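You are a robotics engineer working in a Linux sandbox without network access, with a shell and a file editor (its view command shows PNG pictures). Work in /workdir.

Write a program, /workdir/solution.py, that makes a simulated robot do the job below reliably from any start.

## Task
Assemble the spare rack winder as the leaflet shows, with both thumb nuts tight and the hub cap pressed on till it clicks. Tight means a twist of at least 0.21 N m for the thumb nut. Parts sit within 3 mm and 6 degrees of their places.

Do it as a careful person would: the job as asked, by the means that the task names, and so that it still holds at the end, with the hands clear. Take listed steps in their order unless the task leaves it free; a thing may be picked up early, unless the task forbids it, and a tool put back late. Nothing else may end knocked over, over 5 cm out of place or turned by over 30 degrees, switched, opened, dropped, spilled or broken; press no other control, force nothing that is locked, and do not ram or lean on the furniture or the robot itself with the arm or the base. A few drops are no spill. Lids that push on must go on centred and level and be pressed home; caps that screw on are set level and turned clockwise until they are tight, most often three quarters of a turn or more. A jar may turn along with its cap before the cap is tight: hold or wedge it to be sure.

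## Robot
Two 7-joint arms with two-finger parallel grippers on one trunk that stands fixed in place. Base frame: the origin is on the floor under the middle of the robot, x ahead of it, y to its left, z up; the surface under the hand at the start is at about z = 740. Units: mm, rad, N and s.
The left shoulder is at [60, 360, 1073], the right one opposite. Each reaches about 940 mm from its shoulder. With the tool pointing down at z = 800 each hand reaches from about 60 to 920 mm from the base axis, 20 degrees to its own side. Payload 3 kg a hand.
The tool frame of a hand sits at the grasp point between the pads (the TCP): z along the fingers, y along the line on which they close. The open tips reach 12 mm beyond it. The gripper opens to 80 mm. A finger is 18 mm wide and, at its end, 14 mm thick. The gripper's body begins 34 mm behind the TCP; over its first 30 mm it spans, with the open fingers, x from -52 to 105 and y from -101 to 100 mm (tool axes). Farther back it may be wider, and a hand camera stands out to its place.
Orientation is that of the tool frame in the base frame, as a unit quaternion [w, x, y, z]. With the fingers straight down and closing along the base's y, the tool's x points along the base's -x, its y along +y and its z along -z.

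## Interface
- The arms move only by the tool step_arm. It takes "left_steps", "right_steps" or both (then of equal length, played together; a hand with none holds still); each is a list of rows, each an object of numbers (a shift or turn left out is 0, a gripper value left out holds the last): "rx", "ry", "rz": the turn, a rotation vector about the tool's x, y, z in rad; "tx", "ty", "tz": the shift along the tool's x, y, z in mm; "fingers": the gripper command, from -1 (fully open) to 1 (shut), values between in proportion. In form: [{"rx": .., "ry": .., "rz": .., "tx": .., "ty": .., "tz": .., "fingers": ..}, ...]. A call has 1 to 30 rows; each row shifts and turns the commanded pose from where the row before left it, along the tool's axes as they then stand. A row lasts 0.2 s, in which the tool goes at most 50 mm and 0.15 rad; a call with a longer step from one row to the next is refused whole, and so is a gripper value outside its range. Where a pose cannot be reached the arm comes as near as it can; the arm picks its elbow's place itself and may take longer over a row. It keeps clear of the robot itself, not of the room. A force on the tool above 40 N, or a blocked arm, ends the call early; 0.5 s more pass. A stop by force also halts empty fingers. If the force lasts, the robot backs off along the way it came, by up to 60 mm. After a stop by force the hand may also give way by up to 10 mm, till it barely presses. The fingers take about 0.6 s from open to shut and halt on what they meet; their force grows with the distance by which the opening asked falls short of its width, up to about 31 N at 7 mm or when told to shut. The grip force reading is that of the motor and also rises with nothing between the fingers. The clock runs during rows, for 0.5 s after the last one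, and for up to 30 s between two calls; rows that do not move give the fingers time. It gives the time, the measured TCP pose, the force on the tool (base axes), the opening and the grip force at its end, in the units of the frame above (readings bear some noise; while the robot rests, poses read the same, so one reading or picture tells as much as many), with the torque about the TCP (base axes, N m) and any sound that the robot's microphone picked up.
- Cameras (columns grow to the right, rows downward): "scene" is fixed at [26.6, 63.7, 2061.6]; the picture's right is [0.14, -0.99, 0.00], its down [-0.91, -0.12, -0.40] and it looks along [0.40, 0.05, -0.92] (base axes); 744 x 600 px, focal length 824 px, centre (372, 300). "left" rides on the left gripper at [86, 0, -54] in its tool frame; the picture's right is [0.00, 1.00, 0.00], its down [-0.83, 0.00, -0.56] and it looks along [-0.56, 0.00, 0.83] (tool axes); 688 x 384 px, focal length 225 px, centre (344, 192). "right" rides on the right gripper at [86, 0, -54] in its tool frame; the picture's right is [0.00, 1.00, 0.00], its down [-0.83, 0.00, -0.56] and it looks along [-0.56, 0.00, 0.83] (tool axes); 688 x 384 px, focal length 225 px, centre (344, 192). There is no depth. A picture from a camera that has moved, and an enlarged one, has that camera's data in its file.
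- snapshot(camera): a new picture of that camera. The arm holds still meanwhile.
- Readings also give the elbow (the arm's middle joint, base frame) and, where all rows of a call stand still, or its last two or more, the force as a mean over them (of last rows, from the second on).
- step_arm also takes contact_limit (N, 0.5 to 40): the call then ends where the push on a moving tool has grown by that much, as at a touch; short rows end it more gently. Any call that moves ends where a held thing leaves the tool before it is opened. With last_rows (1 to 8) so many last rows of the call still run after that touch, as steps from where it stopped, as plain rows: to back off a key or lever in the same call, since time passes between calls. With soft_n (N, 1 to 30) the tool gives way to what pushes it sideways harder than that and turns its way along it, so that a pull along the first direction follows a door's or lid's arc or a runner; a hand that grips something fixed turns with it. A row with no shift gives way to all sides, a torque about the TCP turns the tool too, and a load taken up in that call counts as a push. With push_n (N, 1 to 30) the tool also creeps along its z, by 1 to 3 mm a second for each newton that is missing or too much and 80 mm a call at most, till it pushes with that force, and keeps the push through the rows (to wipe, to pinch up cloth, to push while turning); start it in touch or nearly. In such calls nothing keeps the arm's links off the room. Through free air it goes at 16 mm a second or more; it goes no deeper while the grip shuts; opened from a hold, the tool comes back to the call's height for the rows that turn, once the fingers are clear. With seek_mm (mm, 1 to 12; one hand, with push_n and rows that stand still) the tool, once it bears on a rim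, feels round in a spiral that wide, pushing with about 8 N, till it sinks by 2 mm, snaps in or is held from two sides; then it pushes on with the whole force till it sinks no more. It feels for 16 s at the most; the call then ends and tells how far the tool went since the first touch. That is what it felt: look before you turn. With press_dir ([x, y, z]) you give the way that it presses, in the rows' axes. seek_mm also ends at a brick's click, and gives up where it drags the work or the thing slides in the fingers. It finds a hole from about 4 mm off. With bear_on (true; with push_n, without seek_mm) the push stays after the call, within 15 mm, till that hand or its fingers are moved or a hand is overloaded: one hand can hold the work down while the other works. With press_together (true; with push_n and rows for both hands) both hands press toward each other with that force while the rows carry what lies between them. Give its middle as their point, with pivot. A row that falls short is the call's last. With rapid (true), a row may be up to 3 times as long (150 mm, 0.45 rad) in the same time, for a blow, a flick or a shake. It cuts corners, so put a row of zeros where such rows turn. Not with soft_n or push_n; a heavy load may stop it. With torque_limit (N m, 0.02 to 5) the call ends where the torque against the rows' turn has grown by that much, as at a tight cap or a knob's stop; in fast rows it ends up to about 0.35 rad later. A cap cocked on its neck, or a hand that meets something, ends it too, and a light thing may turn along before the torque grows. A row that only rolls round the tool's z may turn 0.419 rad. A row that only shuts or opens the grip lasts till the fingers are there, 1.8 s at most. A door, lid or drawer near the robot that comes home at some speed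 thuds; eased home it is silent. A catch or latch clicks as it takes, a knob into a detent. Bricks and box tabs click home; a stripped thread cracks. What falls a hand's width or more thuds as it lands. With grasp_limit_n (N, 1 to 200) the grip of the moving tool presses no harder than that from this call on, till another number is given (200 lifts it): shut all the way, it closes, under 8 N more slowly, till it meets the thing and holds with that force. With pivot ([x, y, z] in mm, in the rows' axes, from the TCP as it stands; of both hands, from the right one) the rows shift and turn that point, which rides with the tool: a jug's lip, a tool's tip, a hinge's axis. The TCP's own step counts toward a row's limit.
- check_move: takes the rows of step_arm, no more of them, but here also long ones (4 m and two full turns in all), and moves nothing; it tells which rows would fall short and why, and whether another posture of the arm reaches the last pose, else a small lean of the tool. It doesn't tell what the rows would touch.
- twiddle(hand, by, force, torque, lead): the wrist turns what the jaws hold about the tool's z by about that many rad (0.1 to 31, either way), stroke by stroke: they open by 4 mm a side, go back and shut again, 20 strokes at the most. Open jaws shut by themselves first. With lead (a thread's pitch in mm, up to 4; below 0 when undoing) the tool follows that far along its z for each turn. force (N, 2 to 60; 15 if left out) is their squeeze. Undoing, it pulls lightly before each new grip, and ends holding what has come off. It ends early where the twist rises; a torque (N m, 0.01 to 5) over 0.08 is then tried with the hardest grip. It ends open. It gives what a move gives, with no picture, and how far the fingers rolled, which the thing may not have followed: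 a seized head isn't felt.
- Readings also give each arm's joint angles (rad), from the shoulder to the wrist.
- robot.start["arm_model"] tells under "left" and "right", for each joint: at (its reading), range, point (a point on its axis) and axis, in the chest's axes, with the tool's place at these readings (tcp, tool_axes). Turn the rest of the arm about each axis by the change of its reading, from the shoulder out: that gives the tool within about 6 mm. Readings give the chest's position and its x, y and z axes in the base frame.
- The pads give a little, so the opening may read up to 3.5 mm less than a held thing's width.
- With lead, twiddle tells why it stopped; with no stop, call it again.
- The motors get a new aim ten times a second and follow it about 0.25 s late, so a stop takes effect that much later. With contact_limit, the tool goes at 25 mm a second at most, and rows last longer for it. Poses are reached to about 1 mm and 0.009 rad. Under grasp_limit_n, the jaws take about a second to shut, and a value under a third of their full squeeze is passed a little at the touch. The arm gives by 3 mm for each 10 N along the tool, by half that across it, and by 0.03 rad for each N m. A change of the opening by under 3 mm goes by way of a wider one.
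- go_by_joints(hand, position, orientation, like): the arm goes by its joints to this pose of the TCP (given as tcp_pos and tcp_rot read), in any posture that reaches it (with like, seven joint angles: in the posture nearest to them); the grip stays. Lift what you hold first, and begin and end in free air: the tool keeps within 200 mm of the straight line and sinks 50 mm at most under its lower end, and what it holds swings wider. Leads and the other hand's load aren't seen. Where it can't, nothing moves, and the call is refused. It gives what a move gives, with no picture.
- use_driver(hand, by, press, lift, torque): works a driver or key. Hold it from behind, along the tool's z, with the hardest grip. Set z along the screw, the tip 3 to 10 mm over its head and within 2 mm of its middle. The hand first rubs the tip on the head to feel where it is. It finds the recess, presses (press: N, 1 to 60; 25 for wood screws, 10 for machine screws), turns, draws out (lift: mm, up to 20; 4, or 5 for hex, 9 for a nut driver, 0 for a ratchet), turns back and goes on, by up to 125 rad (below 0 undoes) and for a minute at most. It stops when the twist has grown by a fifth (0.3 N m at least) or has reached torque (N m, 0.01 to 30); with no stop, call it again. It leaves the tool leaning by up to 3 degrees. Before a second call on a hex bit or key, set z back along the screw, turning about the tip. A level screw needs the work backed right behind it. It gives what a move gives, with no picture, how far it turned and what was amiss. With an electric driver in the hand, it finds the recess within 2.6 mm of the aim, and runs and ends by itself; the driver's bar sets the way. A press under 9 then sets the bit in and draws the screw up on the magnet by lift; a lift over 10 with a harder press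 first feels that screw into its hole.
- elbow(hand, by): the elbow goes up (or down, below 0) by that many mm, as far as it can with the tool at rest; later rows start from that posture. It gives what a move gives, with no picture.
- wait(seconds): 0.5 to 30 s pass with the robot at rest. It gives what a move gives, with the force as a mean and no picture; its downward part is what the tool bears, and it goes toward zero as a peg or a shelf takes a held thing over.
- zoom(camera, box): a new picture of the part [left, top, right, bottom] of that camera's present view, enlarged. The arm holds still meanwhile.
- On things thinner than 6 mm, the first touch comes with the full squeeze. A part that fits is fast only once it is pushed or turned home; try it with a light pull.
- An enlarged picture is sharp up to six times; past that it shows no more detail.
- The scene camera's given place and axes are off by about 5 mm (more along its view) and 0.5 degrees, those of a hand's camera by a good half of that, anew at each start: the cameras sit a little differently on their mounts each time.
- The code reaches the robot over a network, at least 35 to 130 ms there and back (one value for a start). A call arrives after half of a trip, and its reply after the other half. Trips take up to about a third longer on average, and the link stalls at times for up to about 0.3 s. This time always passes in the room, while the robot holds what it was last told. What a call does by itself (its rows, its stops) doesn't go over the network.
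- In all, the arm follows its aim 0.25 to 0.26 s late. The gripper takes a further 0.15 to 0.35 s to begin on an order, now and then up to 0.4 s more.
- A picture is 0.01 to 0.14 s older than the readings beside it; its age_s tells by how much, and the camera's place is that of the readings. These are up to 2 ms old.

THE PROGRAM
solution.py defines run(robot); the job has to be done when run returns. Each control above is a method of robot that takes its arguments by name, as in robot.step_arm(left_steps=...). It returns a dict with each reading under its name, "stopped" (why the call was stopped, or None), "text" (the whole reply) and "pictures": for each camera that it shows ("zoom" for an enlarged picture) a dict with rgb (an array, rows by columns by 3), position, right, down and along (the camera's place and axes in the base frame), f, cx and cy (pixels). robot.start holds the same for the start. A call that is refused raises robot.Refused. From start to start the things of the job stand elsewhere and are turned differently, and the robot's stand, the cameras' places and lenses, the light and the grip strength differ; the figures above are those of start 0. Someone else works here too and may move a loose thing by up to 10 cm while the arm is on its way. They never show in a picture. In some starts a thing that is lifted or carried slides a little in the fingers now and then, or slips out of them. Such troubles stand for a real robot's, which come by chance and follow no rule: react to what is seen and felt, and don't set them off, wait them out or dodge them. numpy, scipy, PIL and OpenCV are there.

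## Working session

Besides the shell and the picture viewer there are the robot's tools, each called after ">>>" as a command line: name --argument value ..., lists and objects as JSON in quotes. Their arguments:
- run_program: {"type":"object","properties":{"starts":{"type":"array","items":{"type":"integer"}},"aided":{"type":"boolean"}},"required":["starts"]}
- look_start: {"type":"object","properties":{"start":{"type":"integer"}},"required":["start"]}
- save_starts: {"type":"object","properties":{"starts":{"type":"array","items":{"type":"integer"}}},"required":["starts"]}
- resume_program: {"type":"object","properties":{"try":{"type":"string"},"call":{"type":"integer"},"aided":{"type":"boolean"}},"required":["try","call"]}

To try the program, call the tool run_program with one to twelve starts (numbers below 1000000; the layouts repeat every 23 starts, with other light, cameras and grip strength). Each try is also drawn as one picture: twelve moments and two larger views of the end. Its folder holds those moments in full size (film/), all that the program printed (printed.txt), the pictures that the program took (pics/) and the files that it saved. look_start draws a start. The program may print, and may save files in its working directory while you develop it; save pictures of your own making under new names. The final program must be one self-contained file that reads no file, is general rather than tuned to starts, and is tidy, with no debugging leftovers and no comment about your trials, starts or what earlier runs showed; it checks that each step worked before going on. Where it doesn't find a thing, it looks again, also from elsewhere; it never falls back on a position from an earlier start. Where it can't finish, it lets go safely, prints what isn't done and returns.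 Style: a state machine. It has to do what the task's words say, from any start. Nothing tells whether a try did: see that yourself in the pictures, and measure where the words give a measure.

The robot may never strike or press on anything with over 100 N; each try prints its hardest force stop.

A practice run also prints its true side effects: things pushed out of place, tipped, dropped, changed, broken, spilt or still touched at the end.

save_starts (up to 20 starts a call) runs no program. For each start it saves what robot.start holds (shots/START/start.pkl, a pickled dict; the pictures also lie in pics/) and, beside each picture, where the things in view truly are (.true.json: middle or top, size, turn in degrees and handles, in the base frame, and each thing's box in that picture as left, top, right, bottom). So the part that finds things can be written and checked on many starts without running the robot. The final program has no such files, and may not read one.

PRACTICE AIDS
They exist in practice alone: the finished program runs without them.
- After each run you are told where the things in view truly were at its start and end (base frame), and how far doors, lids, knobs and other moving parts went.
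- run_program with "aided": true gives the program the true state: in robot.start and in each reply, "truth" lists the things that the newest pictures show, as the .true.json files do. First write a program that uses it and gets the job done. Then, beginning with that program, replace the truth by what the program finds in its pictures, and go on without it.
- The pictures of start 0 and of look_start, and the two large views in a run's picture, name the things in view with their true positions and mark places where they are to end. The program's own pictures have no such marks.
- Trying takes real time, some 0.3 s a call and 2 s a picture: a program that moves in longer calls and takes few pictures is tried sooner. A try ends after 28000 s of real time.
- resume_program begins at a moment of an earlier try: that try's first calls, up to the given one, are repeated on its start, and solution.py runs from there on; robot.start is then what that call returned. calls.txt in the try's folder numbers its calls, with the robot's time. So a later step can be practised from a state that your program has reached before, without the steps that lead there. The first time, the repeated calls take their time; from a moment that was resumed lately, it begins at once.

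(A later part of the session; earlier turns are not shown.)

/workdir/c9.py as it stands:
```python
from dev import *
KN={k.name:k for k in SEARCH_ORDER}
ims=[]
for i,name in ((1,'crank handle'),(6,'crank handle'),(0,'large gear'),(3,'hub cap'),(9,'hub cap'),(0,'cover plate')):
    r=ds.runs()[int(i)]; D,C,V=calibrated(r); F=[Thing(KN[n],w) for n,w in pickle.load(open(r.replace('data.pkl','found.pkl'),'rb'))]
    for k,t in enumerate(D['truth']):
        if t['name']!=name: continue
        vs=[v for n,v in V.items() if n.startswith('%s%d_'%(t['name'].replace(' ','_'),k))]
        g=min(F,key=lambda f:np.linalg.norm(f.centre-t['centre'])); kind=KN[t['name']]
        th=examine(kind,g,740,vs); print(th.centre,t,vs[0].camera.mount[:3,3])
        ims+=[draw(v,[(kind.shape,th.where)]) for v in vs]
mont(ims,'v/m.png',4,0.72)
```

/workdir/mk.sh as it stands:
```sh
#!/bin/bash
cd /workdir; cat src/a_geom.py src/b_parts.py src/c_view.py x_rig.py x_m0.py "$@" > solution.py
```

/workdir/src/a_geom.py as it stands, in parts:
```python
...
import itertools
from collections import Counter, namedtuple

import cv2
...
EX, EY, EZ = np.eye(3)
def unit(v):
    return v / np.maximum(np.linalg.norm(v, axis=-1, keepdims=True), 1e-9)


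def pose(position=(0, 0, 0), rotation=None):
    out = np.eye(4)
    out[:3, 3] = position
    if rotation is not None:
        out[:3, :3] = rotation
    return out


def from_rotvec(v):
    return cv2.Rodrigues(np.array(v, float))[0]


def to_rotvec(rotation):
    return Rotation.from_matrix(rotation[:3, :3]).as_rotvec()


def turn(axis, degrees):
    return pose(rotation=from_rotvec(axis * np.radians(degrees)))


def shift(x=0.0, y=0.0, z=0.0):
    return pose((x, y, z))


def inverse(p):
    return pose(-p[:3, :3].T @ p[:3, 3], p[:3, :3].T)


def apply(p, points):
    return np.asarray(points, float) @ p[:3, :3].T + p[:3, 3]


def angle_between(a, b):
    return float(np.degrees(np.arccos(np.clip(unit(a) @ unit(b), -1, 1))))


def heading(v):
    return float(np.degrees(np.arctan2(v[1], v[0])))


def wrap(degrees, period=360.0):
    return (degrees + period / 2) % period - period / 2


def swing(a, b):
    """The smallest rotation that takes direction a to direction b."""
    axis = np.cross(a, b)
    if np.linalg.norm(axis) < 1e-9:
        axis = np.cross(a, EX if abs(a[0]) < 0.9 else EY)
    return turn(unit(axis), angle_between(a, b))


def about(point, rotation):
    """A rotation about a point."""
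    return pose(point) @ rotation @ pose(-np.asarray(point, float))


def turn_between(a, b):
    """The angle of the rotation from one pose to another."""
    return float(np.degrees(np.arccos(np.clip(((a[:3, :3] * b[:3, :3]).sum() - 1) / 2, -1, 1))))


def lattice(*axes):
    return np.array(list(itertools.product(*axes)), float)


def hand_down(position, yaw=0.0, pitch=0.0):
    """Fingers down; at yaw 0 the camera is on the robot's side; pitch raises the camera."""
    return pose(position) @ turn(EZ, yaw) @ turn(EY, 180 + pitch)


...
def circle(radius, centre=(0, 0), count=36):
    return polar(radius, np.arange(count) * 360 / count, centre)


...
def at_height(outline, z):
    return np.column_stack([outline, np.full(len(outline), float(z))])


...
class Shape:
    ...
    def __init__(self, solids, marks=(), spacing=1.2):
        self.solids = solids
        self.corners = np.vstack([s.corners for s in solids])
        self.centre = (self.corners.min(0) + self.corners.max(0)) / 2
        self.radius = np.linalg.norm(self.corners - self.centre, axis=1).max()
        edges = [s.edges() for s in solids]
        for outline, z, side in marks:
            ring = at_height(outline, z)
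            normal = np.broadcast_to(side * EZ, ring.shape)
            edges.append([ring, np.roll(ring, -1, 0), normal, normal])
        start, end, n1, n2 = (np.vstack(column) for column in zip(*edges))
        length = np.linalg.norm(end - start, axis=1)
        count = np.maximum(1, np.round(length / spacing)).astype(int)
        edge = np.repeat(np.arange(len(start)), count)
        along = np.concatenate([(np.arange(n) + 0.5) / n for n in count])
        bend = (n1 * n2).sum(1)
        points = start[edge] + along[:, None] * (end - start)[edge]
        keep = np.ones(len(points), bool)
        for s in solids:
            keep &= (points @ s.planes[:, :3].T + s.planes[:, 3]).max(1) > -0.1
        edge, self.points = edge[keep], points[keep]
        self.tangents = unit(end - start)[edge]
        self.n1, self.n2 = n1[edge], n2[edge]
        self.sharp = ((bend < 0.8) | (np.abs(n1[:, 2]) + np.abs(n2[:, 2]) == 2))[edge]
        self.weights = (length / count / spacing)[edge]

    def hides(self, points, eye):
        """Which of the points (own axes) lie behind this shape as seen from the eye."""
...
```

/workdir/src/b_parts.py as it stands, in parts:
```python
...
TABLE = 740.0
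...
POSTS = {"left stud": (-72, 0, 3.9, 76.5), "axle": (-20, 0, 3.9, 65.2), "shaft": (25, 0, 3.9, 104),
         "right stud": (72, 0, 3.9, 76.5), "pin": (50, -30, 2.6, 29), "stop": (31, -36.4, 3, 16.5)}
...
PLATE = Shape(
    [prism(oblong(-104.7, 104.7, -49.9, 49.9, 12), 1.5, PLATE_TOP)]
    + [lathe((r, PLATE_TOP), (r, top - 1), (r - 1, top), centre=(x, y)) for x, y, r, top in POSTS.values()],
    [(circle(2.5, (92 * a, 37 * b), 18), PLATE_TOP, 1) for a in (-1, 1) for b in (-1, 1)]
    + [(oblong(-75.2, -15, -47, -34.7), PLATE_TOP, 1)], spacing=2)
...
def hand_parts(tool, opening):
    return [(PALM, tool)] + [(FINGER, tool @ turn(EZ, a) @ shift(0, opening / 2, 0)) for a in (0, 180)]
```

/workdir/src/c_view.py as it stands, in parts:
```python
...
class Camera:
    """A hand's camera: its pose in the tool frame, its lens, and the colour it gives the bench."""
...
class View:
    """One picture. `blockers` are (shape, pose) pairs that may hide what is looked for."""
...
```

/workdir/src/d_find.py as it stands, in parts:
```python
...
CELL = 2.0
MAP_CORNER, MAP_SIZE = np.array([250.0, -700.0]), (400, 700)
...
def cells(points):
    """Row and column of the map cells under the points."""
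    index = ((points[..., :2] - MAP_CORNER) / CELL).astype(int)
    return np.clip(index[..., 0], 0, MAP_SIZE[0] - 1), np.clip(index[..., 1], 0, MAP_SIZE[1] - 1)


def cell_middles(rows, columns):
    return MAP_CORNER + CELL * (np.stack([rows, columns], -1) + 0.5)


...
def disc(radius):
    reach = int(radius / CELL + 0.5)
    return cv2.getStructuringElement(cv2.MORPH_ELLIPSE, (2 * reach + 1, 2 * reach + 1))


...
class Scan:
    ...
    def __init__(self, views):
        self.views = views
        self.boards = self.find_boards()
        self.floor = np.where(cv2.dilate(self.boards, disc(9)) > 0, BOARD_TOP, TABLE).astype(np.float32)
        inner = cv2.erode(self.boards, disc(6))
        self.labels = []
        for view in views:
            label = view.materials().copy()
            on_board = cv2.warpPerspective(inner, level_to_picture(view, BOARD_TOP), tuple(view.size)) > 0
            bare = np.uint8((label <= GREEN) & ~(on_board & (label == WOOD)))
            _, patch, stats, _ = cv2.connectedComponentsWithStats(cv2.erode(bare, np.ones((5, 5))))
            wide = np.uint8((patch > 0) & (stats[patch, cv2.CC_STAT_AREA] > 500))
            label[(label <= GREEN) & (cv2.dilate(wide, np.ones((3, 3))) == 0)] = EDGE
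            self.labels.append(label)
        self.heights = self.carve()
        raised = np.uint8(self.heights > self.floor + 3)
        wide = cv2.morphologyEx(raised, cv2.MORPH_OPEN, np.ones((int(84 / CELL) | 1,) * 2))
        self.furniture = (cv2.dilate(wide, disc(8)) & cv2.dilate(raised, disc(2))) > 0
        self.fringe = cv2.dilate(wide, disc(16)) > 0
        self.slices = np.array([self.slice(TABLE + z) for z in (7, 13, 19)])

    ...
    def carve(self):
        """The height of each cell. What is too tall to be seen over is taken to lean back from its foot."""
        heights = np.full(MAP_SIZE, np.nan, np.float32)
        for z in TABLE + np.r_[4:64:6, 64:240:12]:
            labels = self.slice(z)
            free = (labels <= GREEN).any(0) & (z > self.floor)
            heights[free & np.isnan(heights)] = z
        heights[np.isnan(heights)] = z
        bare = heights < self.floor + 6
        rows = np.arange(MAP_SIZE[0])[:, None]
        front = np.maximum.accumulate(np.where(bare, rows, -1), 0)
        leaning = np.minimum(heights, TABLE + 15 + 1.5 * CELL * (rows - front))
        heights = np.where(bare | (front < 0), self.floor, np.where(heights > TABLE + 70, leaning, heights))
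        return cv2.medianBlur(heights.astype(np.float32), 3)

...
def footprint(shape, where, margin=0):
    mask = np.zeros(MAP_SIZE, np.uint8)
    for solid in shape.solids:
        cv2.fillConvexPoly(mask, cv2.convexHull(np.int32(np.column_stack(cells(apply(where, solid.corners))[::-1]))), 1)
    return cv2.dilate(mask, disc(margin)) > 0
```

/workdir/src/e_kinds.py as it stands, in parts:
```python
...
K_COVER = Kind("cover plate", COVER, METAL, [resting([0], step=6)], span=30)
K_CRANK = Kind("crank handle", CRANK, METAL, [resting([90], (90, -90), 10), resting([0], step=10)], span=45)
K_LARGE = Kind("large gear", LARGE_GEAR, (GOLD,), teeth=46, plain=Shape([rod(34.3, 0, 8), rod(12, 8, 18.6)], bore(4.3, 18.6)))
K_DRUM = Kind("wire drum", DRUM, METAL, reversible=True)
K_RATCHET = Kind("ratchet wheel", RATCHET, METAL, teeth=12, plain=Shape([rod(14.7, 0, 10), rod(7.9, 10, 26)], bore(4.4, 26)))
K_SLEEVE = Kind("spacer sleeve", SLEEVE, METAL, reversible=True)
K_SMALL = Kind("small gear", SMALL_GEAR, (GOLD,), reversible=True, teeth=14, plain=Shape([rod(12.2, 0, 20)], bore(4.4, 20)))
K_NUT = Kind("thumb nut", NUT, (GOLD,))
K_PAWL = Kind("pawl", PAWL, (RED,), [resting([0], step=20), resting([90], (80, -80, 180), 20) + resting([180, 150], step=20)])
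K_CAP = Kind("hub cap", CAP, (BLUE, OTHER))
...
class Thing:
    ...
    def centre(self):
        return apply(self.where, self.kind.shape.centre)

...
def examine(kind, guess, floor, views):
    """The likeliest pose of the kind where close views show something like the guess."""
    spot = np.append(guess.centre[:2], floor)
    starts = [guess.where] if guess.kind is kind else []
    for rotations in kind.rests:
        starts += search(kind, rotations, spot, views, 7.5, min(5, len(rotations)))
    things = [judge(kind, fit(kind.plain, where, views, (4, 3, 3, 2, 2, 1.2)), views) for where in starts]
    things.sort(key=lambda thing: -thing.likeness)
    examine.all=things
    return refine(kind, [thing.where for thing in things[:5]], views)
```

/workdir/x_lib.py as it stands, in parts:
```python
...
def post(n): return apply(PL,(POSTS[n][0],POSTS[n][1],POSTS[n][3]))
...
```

```bash
cd /workdir && mkdir -p old/exp && mv c[1-6].py c9.py e[1-4].py g[1-4].py t[1-5].py x[1-8].py x_*.py lib0.py tr.py cams0*.pkl mk.sh old/exp/ 2>/dev/null
cat > src/f_chart.py <<'E'
# --------------------------------------------------------------------------
# What is in the hand's way
# --------------------------------------------------------------------------

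def slab(outline, half_width, spacing):
    """Points round an outline in x and z that is drawn out to both sides along y."""
    outline = np.array(outline, float)
    rim = [point for a, b in zip(outline, np.roll(outline, -1, 0))
           for point in np.linspace(a, b, int(np.ceil(np.linalg.norm(b - a) / spacing)), endpoint=False)]
    across = np.linspace(-half_width, half_width, int(np.ceil(2 * half_width / spacing)) + 1)
    return np.array([(x, y, z) for x, z in rim for y in across])


FINGER_POINTS = slab([(0, 12), (14, 12), (15, -10), (27, -27), (27, -34), (12, -34), (8, -12), (0, -10)], 9, 5)
HAND_POINTS = np.vstack(
    [slab([(19, -34), (25, -42), (31, -55), (31, -100), (-31, -100), (-31, -55), (-25, -42), (-19, -34)], 101, 10.2),
     slab([(-52, -36), (-28, -36), (-28, -80), (-52, -80)], 14, 10),
     slab([(88, -43), (105, -68), (85, -82), (35, -112), (28, -100), (68, -56)], 15, 10)]
    + [at_height(circle(52, count=18), z) for z in range(-100, -271, -17)])
WRIST_POINTS = 62 * unit(lattice((-2, -1, 0, 1, 2), (-2, -1, 0, 1, 2), [-1]))

# Margins in mm: beside and under the fingers, then beside and under the rest of the hand.
TIGHT, EASY, WIDE = (2, 2, 5, 5), (5, 2, 14, 10), (14, 15, 14, 15)


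def finger_points(opening):
    one = FINGER_POINTS[:, [1, 0, 2]] + (0, opening / 2, 0)
    return np.vstack([one, one * (1, -1, 1)])


def carried(tools, points):
    """Where points of the tool frame are for each of some tool poses."""
    return points @ tools[..., :3, :3].swapaxes(-1, -2) + tools[..., None, :3, 3]


def raised(tools, heights):
    out = np.array(tools)
    out[..., 2, 3] += heights
    return out


def stamp(heights, solid, where):
    """Raises the map to the upper surface of a solid."""
    rows, columns = cells(apply(where, solid.corners))
    patch = np.s_[rows.min():rows.max() + 1, columns.min():columns.max() + 1]
    normals = solid.planes[:, :3] @ where[:3, :3].T
    slope = np.where(np.abs(normals[:, 2]) < 1e-6, 1e-6, normals[:, 2])
    outside = cell_middles(*np.mgrid[patch]) @ normals[:, :2].T + solid.planes[:, 3] - normals @ where[:3, 3]
    levels = -outside / slope
    top, bottom = levels[..., slope > 0].min(-1), levels[..., slope < 0].max(-1)
    heights[patch] = np.where(top >= bottom, np.maximum(heights[patch], top), heights[patch])


class Chart:
    """The height of everything on the bench. From a pose that clears it, the way straight up is free."""

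    def __init__(self, ground, bodies):
        self.heights = ground.copy()
        for shape, where in bodies:
            for solid in shape.solids:
                stamp(self.heights, solid, where)
        self.grown = {margin: cv2.dilate(self.heights, disc(margin)) for margin in (2, 5, 14)}

    def overlap(self, points, margin):
        return (self.grown[margin][cells(points)] - points[..., 2]).max(-1)

    def lift(self, arm, tools, fingers, margins):
        """How far each tool pose must rise to keep the margins; `fingers` are points of the tool frame."""
        hand = np.concatenate([carried(tools, HAND_POINTS), arm.wrist(tools)[..., None, :] + WRIST_POINTS], -2)
        return np.maximum(self.overlap(carried(tools, fingers), margins[0]) + margins[1],
                          self.overlap(hand, margins[2]) + margins[3])

    def crowding(self, arm, tools, fingers):
        """A cost for tool poses that leave less room than is easy."""
        return np.clip(self.lift(arm, tools, fingers, EASY), 0, 15)

    def hides(self, point, radius, eyes):
        """For each eye, by how much things outside the radius stand above its line of sight to the point."""
        lines = point + np.linspace(0.05, 0.7, 50)[:, None] * (eyes - point)[:, None]
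        beyond = np.linalg.norm((lines - point)[..., :2], axis=-1) > radius
        return np.maximum((self.grown[2][cells(lines)] - lines[..., 2]) * beyond, 0).max(1)


class Bench:
    """What is known of the bench: unnamed things as heights, the loose parts, and the winder so far."""

    def __init__(self):
        self.ground = np.full(MAP_SIZE, TABLE + 110, np.float32)
        self.floor = self.bare = self.plate = None
        self.loose = []
        self.mounted = {}  # step: the part's pose on the wall plate

    def winder(self, without=None):
        parts = [(step.kind.plain, self.plate @ where) for step, where in self.mounted.items() if step is not without]
        return [] if self.plate is None else [(PLATE, self.plate)] + parts

    def bodies(self, without=None):
        return self.winder(without) + [thing.body for thing in self.loose if thing is not without]

    def chart(self, without=None):
        return Chart(self.ground, self.bodies(without))

    def adopt(self, scan):
        """Takes the scan's heights, but for where the known bodies account for them."""
        self.ground, self.floor, self.bare = scan.heights.copy(), scan.floor, scan.bare
        for shape, where in self.bodies():
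            self.clear(shape, where, 25 if shape is PLATE else 10)

    def clear(self, shape, where, margin):
        patch = footprint(shape, where, margin)
        self.ground[patch] = self.floor[patch]

    def free_spots(self, arms):
        """Places with bare, level bench all round that both arms reach, best first."""
        level = cv2.morphologyEx(self.floor, cv2.MORPH_GRADIENT, disc(2)) == 0
        free = (self.bare | (self.ground == self.floor) & self.on_bench()) & level
        free &= self.chart().heights <= self.floor + 1
        room = CELL * cv2.distanceTransform(np.uint8(np.pad(free, 1)), cv2.DIST_L2, 3)[1:-1, 1:-1]
        rows, columns = (index[::10, ::10].ravel() for index in np.indices(MAP_SIZE))
        spots = np.column_stack([cell_middles(rows, columns), self.floor[rows, columns]])
        hands = np.tile(hand_down((0, 0, 0)), (len(spots), 1, 1))
        hands[:, :3, 3] = spots + 20 * EZ
        stretch = np.max([arm.stretch(hands) for arm in arms], 0)
        cost = np.maximum(stretch - 620, 0) + 3 * np.maximum(80 - room[rows, columns], 0) + 0.05 * stretch
        cost[room[rows, columns] < 35] = np.inf
        return [spots[k] for k in np.argsort(cost)[:12:4] if cost[k] < np.inf]

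    def on_bench(self):
        return ndimage.binary_fill_holes(self.bare)
E
cat > src/g_arm.py <<'E'
# --------------------------------------------------------------------------
# The arms
# --------------------------------------------------------------------------

class Trouble(Exception):
    """Something did not go as planned."""


class Stuck(Trouble):
    """An arm did not get where it was sent."""


class Link:
    """The robot, with its latest readings."""

    def __init__(self, robot):
        self.robot, self.now = robot, robot.start

    def call(self, control, **arguments):
        try:
            reply = getattr(self.robot, control)(**arguments)
        except self.robot.Refused as refusal:
            raise Trouble(f"{control} was refused: {refusal}") from refusal
        if "left_tcp_pos" in reply:
            self.now = reply
        return reply


PAUSE = {"tx": 0.0}
FULLY_OPEN = 80.0


def fingers_row(opening):
    return {"fingers": float(np.clip(1 - 2 * opening / FULLY_OPEN, -1, 1))}


def rows_through(poses, stride, sweep=0.14):
    """Rows of at most stride (mm) and sweep (rad) through the poses; a repeated pose makes a pause."""
    rows = []
    for here, there in zip(poses, poses[1:]):
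        way, spin = (there - here)[:3, 3], to_rotvec(inverse(here) @ there)
        count = int(np.ceil(max(1, np.linalg.norm(way) / stride, np.linalg.norm(spin) / sweep)))
        for k in range(count):
            step = way @ here[:3, :3] @ from_rotvec(spin * k / count)
            rows.append(dict(zip(("tx", "ty", "tz", "rx", "ry", "rz"), (np.r_[step, spin] / count).tolist())))
    return rows


def dot(a, b):
    return (a * b).sum(-1)


def tilt_of(axes):
    return np.degrees(np.arccos(np.clip(axes[..., 2], -1, 1)))


class Arm:
    """One arm and its camera. `load` has the points of what it carries, in the tool frame."""

    def __init__(self, link, name):
        self.link, self.name = link, name
        self.side = 1 if name == "left" else -1
        self.shoulder = np.array([60.0, 360 * self.side, 1073])
        self.rest = hand_down((380, 520 * self.side, 1020))
        self.posture = self.read("joint angles").tolist()
        self.camera = Camera(link.now["pictures"][name], self.tool)
        self.load = np.zeros((0, 3))

    def read(self, reading):
        return np.array(self.link.now[f"{self.name}_{reading}"], float)

    @property
    def tool(self):
        return pose(self.read("tcp_pos"), Rotation.from_quat(np.roll(self.read("tcp_rot"), -1)).as_matrix())

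    @property
    def opening(self):
        return float(self.read("opening"))

    # Reach, for any array of tool poses

    def wrist_offset(self, tools):
        """The point on the tool's axis beside the wrist, and the direction from there to the wrist."""
        z = tools[..., :3, 2]
        root = tools[..., :3, 3] - 215 * z
        back = unit((self.shoulder - root) * (1, 1, 0))
        return root, back - (z - EZ) * (dot(z, back) / (1 - z[..., 2] + 1e-9))[..., None]

    def wrist(self, tools):
        root, back = self.wrist_offset(tools)
        return root + 88 * back

    def stretch(self, tools):
        return np.linalg.norm(self.wrist(tools) - self.shoulder, axis=-1)

    def twist(self, tools):
        """About how far the last joint is from the middle of its range."""
        back = self.wrist_offset(tools)[1]
        return wrap(np.degrees(np.arctan2(dot(back, tools[..., :3, 1]), dot(back, tools[..., :3, 0]))) + 45 * self.side)

    def strain(self, tools):
        """A cost for awkward poses, infinite for those out of reach."""
        stretch, twist, tilt = self.stretch(tools), np.abs(self.twist(tools)), tilt_of(-tools[..., :3, 2])
        cost = 0.4 * np.maximum(np.abs(stretch - 480) - 190, 0) + 0.25 * np.maximum(twist - 100, 0) + 0.15 * tilt
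        return np.where((stretch > 708) | (stretch < 220) | (twist > 150) | (tilt > 65), np.inf, cost)

    def can_follow(self, poses):
        """Asks the robot whether it can go through the poses from where it is."""
        keep = np.unique(np.linspace(0, len(poses) - 1, 30).round().astype(int))
        rows = rows_through([self.tool] + [poses[k] for k in keep], np.inf, np.inf)
        try:
            return "every row is in reach" in self.link.call("check_move", **{f"{self.name}_steps": rows})
        except Trouble:
            return False

    # Paths

    def blend(self, start, goal, stride, sweep):
        """Poses on a straight line between two poses that keep the last joint within its range."""
        twists = self.twist(np.array([start, goal]))
        spin = np.abs(twists[1] - twists[0]) + 2 * angle_between(start[:3, 2], goal[:3, 2])
        count = int(max(np.linalg.norm((goal - start)[:3, 3]) / stride, np.radians(spin) / sweep)) + 2
        poses = []
        for between, twist in zip(np.linspace(start, goal, count), np.linspace(*twists, count)):
            tilted = pose(between[:3, 3]) @ swing(-EZ, unit(between[:3, 2])) @ hand_down((0, 0, 0))
            poses.append(tilted @ turn(EZ, self.twist(tilted) - twist))
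        return np.array(poses)

    def outline(self, *openings):
        return np.vstack([self.load] + [finger_points(opening) for opening in openings])

    def above(self, tool, chart, opening, least=0.0):
        """The pose straight over a tool pose from which the hand and its load may travel."""
        return raised(tool, max(least, chart.lift(self, tool, self.outline(opening), WIDE)))

    def route(self, start, goal, chart, opening):
        """The poses of a level way high over everything between two poses."""
        points = self.outline(self.opening, (self.opening + opening) / 2, opening)
        fine = self.blend(start, goal, 20, 0.1)
        low = TABLE + 70 - carried(fine, points)[..., 2].min(-1)
        cruise = (fine[:, 2, 3] + np.maximum(chart.lift(self, fine, points, WIDE), low)).max()
        poses = self.blend(start, goal, 40, 0.125)
        poses[:, 2, 3] = np.linspace(max(start[2, 3], cruise), max(goal[2, 3], cruise), len(poses))
        return list(poses)

    # Motion

    def play(self, rows, **options):
        """Runs rows and tells whether a limit among the options ended them early."""
        for first in range(0, len(rows), 30):
            reply = self.link.call("step_arm", **{f"{self.name}_steps": rows[first:first + 30]}, **options)
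            if reply["stopped"]:
                if not options:
                    raise Trouble(f"the {self.name} arm was stopped: {reply['stopped']}")
                return True
        return False

    def go(self, goal, stride=20, **options):
        return self.play(rows_through([self.tool, goal], stride) + [PAUSE], **options)

    def rise(self, height):
        if height > 1:
            self.go(raised(self.tool, height), stride=15)

    def lower(self, depth, limit):
        """Goes straight down, and tells whether a touch of that many newtons stopped it."""
        return depth > 0.5 and self.go(raised(self.tool, -depth), stride=5, contact_limit=limit)

    def travel(self, goal, chart, opening=None):
        """Goes up, across and down to a pose, setting the fingers on the way if an opening is given."""
        start = self.tool
        way = self.route(start, goal, chart, self.opening if opening is None else opening)
        rows = rows_through([start, way[0]], 25) + [PAUSE] if way[0][2, 3] > start[2, 3] + 1 else []
        across = rows_through(way, 48, 0.145)
        if opening is not None:
            across[0].update(fingers_row(opening))
        down = [PAUSE] + rows_through([way[-1], goal], 25) if way[-1][2, 3] > goal[2, 3] + 1 else []
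        self.play(rows + across + down + [PAUSE] * 2)
        if self.is_off(goal):
            self.go(goal)
        if self.is_off(goal):
            raise Stuck(f"the {self.name} arm fell short")

    def is_off(self, goal):
        return np.linalg.norm((goal - self.tool)[:3, 3]) > 8 or turn_between(goal, self.tool) > 4

    def settle(self, goal):
        """Closes in on a near pose. The arm answers to whole millimetres and half degrees."""
        for _ in range(4):
            tool = self.tool
            error, askew = (goal - tool)[:3, 3], turn_between(goal, tool) > 0.6
            error[np.abs(error) < (0.62, 0.62, 1.2)] = 0
            if not (askew or error.any()):
                return
            self.go(pose(tool[:3, 3] + error.round(), (goal if askew else tool)[:3, :3]))
        if self.is_off(goal):
            raise Stuck(f"the {self.name} arm fell short")

    def grip(self, opening):
        self.play([fingers_row(opening)])

    def seek(self):
        """Feels round for the post with the held part bearing on its tip."""
        down = -EZ @ self.tool[:3, :3]
        self.play([PAUSE] * 3, push_n=6, seek_mm=4, press_dir=down.round(4).tolist())

    def park(self, chart):
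        if self.is_off(self.rest):
            self.travel(self.rest, chart, FULLY_OPEN)

    def unwind(self):
        """Returns by the joints to the resting pose, in the posture that the arm began with."""
        self.rise(980 - self.tool[2, 3])
        quaternion = np.roll(Rotation.from_matrix(self.rest[:3, :3]).as_quat(), 1)
        self.link.call("go_by_joints", hand=self.name, position=self.rest[:3, 3].tolist(),
                       orientation=quaternion.tolist(), like=self.posture)

    # Sight

    def snapshot(self):
        picture = self.link.call("snapshot", camera=self.name)["pictures"][self.name]
        return View(picture, self.camera, self.tool, hand_parts(self.tool, self.opening))

    def look(self, shape, where, margin, others=()):
        """An enlarged view of a shape with a margin (mm) round it, among other bodies that may hide it."""
        eye = self.tool @ self.camera.mount
        points = apply(where, shape.sample)
        local = apply(inverse(eye), (points[:, None] + margin * np.vstack([np.eye(3), -np.eye(3)])).reshape(-1, 3))
        uv = self.camera.middle + self.camera.f * local[:, :2] / np.maximum(local[:, 2:], 20)
        low = np.clip(uv.min(0), 0, 2 * self.camera.middle - 30)
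        high = np.clip(uv.max(0), low + 30, 2 * self.camera.middle)
        picture = self.link.call("zoom", camera=self.name, box=np.r_[low, high].astype(int).tolist())["pictures"]["zoom"]
        before = [(other, at) for other, at in others
                  if other.hides(apply(inverse(at), points), apply(inverse(at), eye[:3, 3])).any()]
        return View(picture, self.camera, self.tool, hand_parts(self.tool, self.opening) + before)

    def viewpoint(self, point, radius, chart, slant, earlier=(), apart=35):
        """The best pose to see a point from, at about a slant and at an angle apart from the earlier views."""
        tools = []
        for yaw, pitch, lean in itertools.product(range(0, 360, 15), (0, -15), (15, 25, 35, 45, 52)):
            hand = hand_down((0, 0, 0), yaw, pitch)
            eye = point + 170 * (EZ - np.tan(np.radians(lean)) * turn(EZ, yaw)[:3, 0])
            tools.append(pose(eye - apply(hand, self.camera.mount[:3, 3])) @ hand)
        lift = np.maximum(chart.lift(self, np.array(tools), self.outline(FULLY_OPEN), WIDE), 0)
        tools = raised(tools, lift)
        eyes = (tools @ self.camera.mount)[:, :3, 3]
        lines = unit(eyes - point)
        cost = self.strain(tools) + 0.2 * lift + 0.5 * np.abs(tilt_of(lines) - slant)
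        cost += chart.hides(point, radius, eyes) + 0.04 * np.abs(self.twist(tools) - self.twist(self.tool))
        for view in earlier:
            cost += 2 * np.maximum(apart - np.degrees(np.arccos(np.minimum(lines @ unit(view.eye - point), 1))), 0)
        if cost.min() == np.inf:
            raise Trouble(f"the {self.name} arm finds no place to look from")
        return tools[cost.argmin()]
E
cat > src/h_plan.py <<'E'
# --------------------------------------------------------------------------
# The leaflet, and the planning of grasps
# --------------------------------------------------------------------------

class Step:
    """A part goes over a post to a height on the wall plate, turned to a spin where that matters.

    Its gates are the heights of the tips that its bores must pass on the way down.
    """

    def __init__(self, kind, post, seat, spin=None, gates=None):
        self.kind, self.post, self.spin = kind, post, spin
        x, y, _, tip = POSTS.get(post, (0, 0, 0, 0))
        self.place, self.gates = shift(x, y, seat) @ turn(EZ, spin or 0), gates or [tip]
        self.seat = seat

    def __str__(self):
        return f"{self.kind.name} on the {self.post}"


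PAWL_STEP, CRANK_STEP = Step(K_PAWL, "pin", 8, spin=160), Step(K_CRANK, "shaft", 63.3, spin=40)
CAP_STEP = Step(K_CAP, "shaft", 93.2)
# A step that comes up a second time is checked again: later work may have turned the part.
AGENDA = [Step(K_RATCHET, "shaft", 8), PAWL_STEP, Step(K_DRUM, "axle", 8), Step(K_DRUM, "axle", 22),
          Step(K_LARGE, "axle", 36), Step(K_SMALL, "shaft", 34),
          Step(K_SLEEVE, "left stud", 8), Step(K_SLEEVE, "right stud", 8), PAWL_STEP,
          Step(K_COVER, "sleeves", 55.3, spin=0, gates=[104, 76.5]),
          Step(K_NUT, "left stud", 63.3), Step(K_NUT, "right stud", 63.3), CRANK_STEP, CAP_STEP, CRANK_STEP, PAWL_STEP]
THREAD_START = 71.0

# A way to hold a part: across a width, on a line along its z at x that spans two heights. The point at height
# `at` lies `depth` beyond the TCP. The pads stay above the shoulder; a square hold closes along the part's y.
Hold = namedtuple("Hold", "width span at depth shoulder x square most_lean cost",
                  defaults=(-np.inf, 0, False, 180, 0))
HOLDS = {
    K_RATCHET: [Hold(15.8, (11, 26), 19, 5, shoulder=11), Hold(30, (0, 10), 6, 8, cost=40)],
    K_PAWL: [Hold(13.9, (9, 20), 15.5, 8, shoulder=9.8)],
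    K_DRUM: [Hold(54, (0, 14), 7, 7)],
    K_LARGE: [Hold(24, (9, 19), 14.5, 7.5, shoulder=9), Hold(70, (0, 8), 5, 9, cost=50)],
    K_SMALL: [Hold(24.5, (0, 20), 12, 6)],
    K_SLEEVE: [Hold(17.8, (0, 47), 38, 5)],
    K_COVER: [Hold(44, (0, 8), 4, 6, x=x, square=True, most_lean=31) for x in (0, -10)],
    K_NUT: [Hold(27, (5, 15), 10.5, 7)],
    K_CRANK: [Hold(20, (0, 30), 24, 7, square=True, most_lean=19), Hold(18, (36, 68), 52, 4, shoulder=32, x=80, cost=25)],
    K_CAP: [Hold(20.8, (0, 13), 7.5, 8)],
}
PAD = lattice((-9, 9), [0], (-10, 12))
RELEASE_GAP = 5

# `held` is the part's pose in the tool frame.
Grasp = namedtuple("Grasp", "cost arm tool opening hold lean held")
# Where the tool lets go, and the step that this serves, or None on the bench.
Placing = namedtuple("Placing", "cost tool step spin")


def turns(axis, angles):
    return np.array([turn(axis, angle) for angle in angles])


def approaches(frame, hold):
    """Tool poses from above for a hold on the z of a frame, with their lean from that axis."""
    spins = turns(EZ, (0, 180) if hold.square else heading(frame[2]) + np.arange(0, 360, 15))
    leans = np.array([lean for lean in range(-174, 181, 6) if abs(lean) <= hold.most_lean])
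    slides = [shift(z=hold.at + slide) for slide in ((0,) if frame[2, 2] > 0.98 else (-3, 0, 3, 6))]
    tools = frame @ np.array(slides)[:, None, None] @ spins[:, None] @ turns(EY, 180 + leans) @ shift(z=-hold.depth)
    tools, leans = tools.reshape(-1, 4, 4), np.resize(leans, tools.size // 16)
    keep = (tilt_of(-tools[:, :3, 2]) < 52) & (np.abs(tools[:, 2, 1]) < 0.35)
    return tools[keep], leans[keep]


def purchase(frame, hold, tools):
    """The length of the hold's line that lies well within the pads, or 0 if they reach past the shoulder."""
    line = apply(frame, np.arange(hold.span[0] + 0.25, hold.span[1], 0.5)[:, None] * EZ)
    x, _, z = np.moveaxis((line - tools[:, None, :3, 3]) @ tools[:, :3, :3], -1, 0)
    lowest = apply(inverse(frame), carried(tools, PAD))[..., 2].min(-1)
    return 0.5 * ((np.abs(x) < 7.8) & (z > -9) & (z < 10.8)).sum(-1) * (lowest > hold.shoulder)


def grasps(arm, thing, chart, shunned):
    """The arm's grasps on a thing, cheapest first. Shunned are (arm, tool pose) pairs that went wrong."""
    kind, found = thing.kind, []
    flips = [np.eye(4)] + [about(kind.shape.centre, turn(EX, 180))] * kind.reversible
    for flip, hold, gap in itertools.product(flips, HOLDS[kind], (8, 4.5)):
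        where, opening = thing.where @ flip, min(hold.width + 2 * gap, FULLY_OPEN)
        if kind.reversible and where[2, 2] < -0.5:
            continue
        frame, fingers = where @ shift(hold.x), finger_points(opening)
        tools, leans = approaches(frame, hold)
        keep = arm.strain(tools) < np.inf
        tools, leans = tools[keep], leans[keep]
        lift = np.maximum(chart.lift(arm, tools, fingers, TIGHT), 0)
        tools = raised(tools, lift)
        length = purchase(frame, hold, tools)
        cost = (hold.cost + 4 * (8 - gap) + 0.5 * np.abs(leans) + lift + 4 * np.maximum(9 - length, 0)
                + 30 * np.abs(tools[:, 2, 1]) + arm.strain(tools) + chart.crowding(arm, tools, fingers))
        for k in np.flatnonzero((length >= 4) & (cost < np.inf)):
            failures = sum(other is arm and turn_between(tool, tools[k]) < 25 for other, tool in shunned)
            found.append(Grasp(cost[k] + 50 * failures, arm, tools[k], opening, hold, leans[k], inverse(tools[k]) @ where))
    return sorted(found, key=by_cost)


def by_cost(option):
    return option[0]


def release_opening(hold):
    return min(hold.width + 2 * RELEASE_GAP, FULLY_OPEN)


def mountings(grasp, step, plate, chart):
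    """Ways to put the grasped part on its post. It is let go as low as the hand can come."""
    arm, kind, fingers = grasp.arm, step.kind, finger_points(release_opening(grasp.hold))
    if kind is K_CAP and abs(grasp.lean) > 19:
        return []
    spins = np.arange(-165, 181, 15) if kind.round or kind is K_CRANK else np.zeros(1)
    tools = plate @ step.place @ turns(EZ, spins) @ inverse(grasp.held)
    strain = np.maximum(arm.strain(tools), arm.strain(raised(tools, step.gates[0] + 25 - step.seat)))
    spins, tools, strain = (values[strain < np.inf] for values in (spins, tools, strain))
    least = {K_NUT: THREAD_START - 1.5 - step.seat}.get(kind, 0)
    most = {K_NUT: least + 2, K_CAP: 0}.get(kind, step.gates[-1] - 8 - step.seat)
    lift = np.maximum(chart.lift(arm, tools, fingers, TIGHT), least)
    easy = np.clip(chart.lift(arm, tools, fingers, EASY), lift, np.minimum(lift + 8, most))
    tools = raised(tools, easy)
    cost = strain + 0.25 * easy + 2 * chart.crowding(arm, tools, fingers)
    cost += 0.03 * np.abs(arm.twist(tools) - arm.twist(grasp.tool))
    if kind is K_CRANK:
        cost += 0.1 * np.abs(spins) + 25 * (spins != 0)
    return [Placing(cost[k], tools[k], step, spins[k]) for k in np.flatnonzero(lift <= most)]


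def set_downs(grasp, kind, spots, chart):
    """Ways to put the grasped part on free spots of the bench: upright if it can be, else on its side."""
    arm, fingers, found = grasp.arm, finger_points(release_opening(grasp.hold)), []
    hands = np.array([hand_down((0, 0, 0), yaw, pitch) for yaw in range(0, 360, 30) for pitch in range(-60, 61, 6)])
    parts = hands @ grasp.held
    tilt = tilt_of(parts[:, :3, 2])
    if kind.reversible:
        tilt = np.minimum(tilt, 180 - tilt)
    unrest = np.minimum(2 * tilt, 90 + np.abs(tilt - 90))
    foot = carried(parts, kind.shape.centre[None])[:, 0]
    foot[:, 2] = carried(parts, kind.shape.corners)[..., 2].min(-1)
    for spot in spots:
        tools = hands.copy()
        tools[:, :3, 3] = spot - foot
        lift = np.maximum(chart.lift(arm, tools, fingers, TIGHT), 0)
        tools = raised(tools, lift)
        cost = unrest + 5 * lift + arm.strain(tools) + chart.crowding(arm, tools, fingers)
        cost += 0.03 * np.abs(arm.twist(tools) - arm.twist(grasp.tool))
        found += [Placing(cost[k], tools[k], None, 0) for k in np.flatnonzero((cost < np.inf) & (lift < 15))]
    return found


def plans(options, step, bench, arms):
    """(cost, grasp, placing) for the grasps: straight onto the post, or to the bench for a better grasp."""
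    chart, found = bench.chart(), []
    for grasp in options:
        if found and grasp.cost > min(map(by_cost, found)) + 20:
            break
        found += [(grasp.cost + placing.cost, grasp, placing) for placing in mountings(grasp, step, bench.plate, chart)]
    spots, tried = bench.free_spots(arms)[:1], set()
    for grasp in options:
        if (grasp.arm, grasp.hold, grasp.lean) not in tried:
            tried.add((grasp.arm, grasp.hold, grasp.lean))
            found += [(grasp.cost + placing.cost + 80, grasp, placing)
                      for placing in sorted(set_downs(grasp, step.kind, spots, chart), key=by_cost)[:4]]
    return sorted(found, key=by_cost)
E
python - <<'E'
import re
p='/workdir/src/a_geom.py'; s=open(p).read()
s=s.replace("""        self.weights = (length / count / spacing)[edge]
""","""        self.weights = (length / count / spacing)[edge]
        self.sample = self.points[::len(self.points) // 150 + 1]
""")
s=s.replace("from collections import Counter, namedtuple\n","from collections import namedtuple\nfrom enum import Enum\n")
open(p,'w').write(s)
p='/workdir/src/d_find.py'; s=open(p).read()
s=s.replace("        self.heights = self.carve()\n","        self.heights, self.bare = self.carve()\n")
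s=s.replace("""        return cv2.medianBlur(heights.astype(np.float32), 3)""","""        return cv2.medianBlur(heights.astype(np.float32), 3), bare""")
s=s.replace('''"""The height of each cell. What is too tall to be seen over is taken to lean back from its foot."""''','''"""The height of each cell, and whether it is bare. What is too tall to see over is taken to lean back."""''')
open(p,'w').write(s)
p='/workdir/src/e_kinds.py'; s=open(p).read()
s=s.replace("    examine.all=things\n","")
open(p,'w').write(s)
E
grep -n "small\|gear" runs/01[0-4]_start0/printed.txt | head -20
```

```text
(no output)
```

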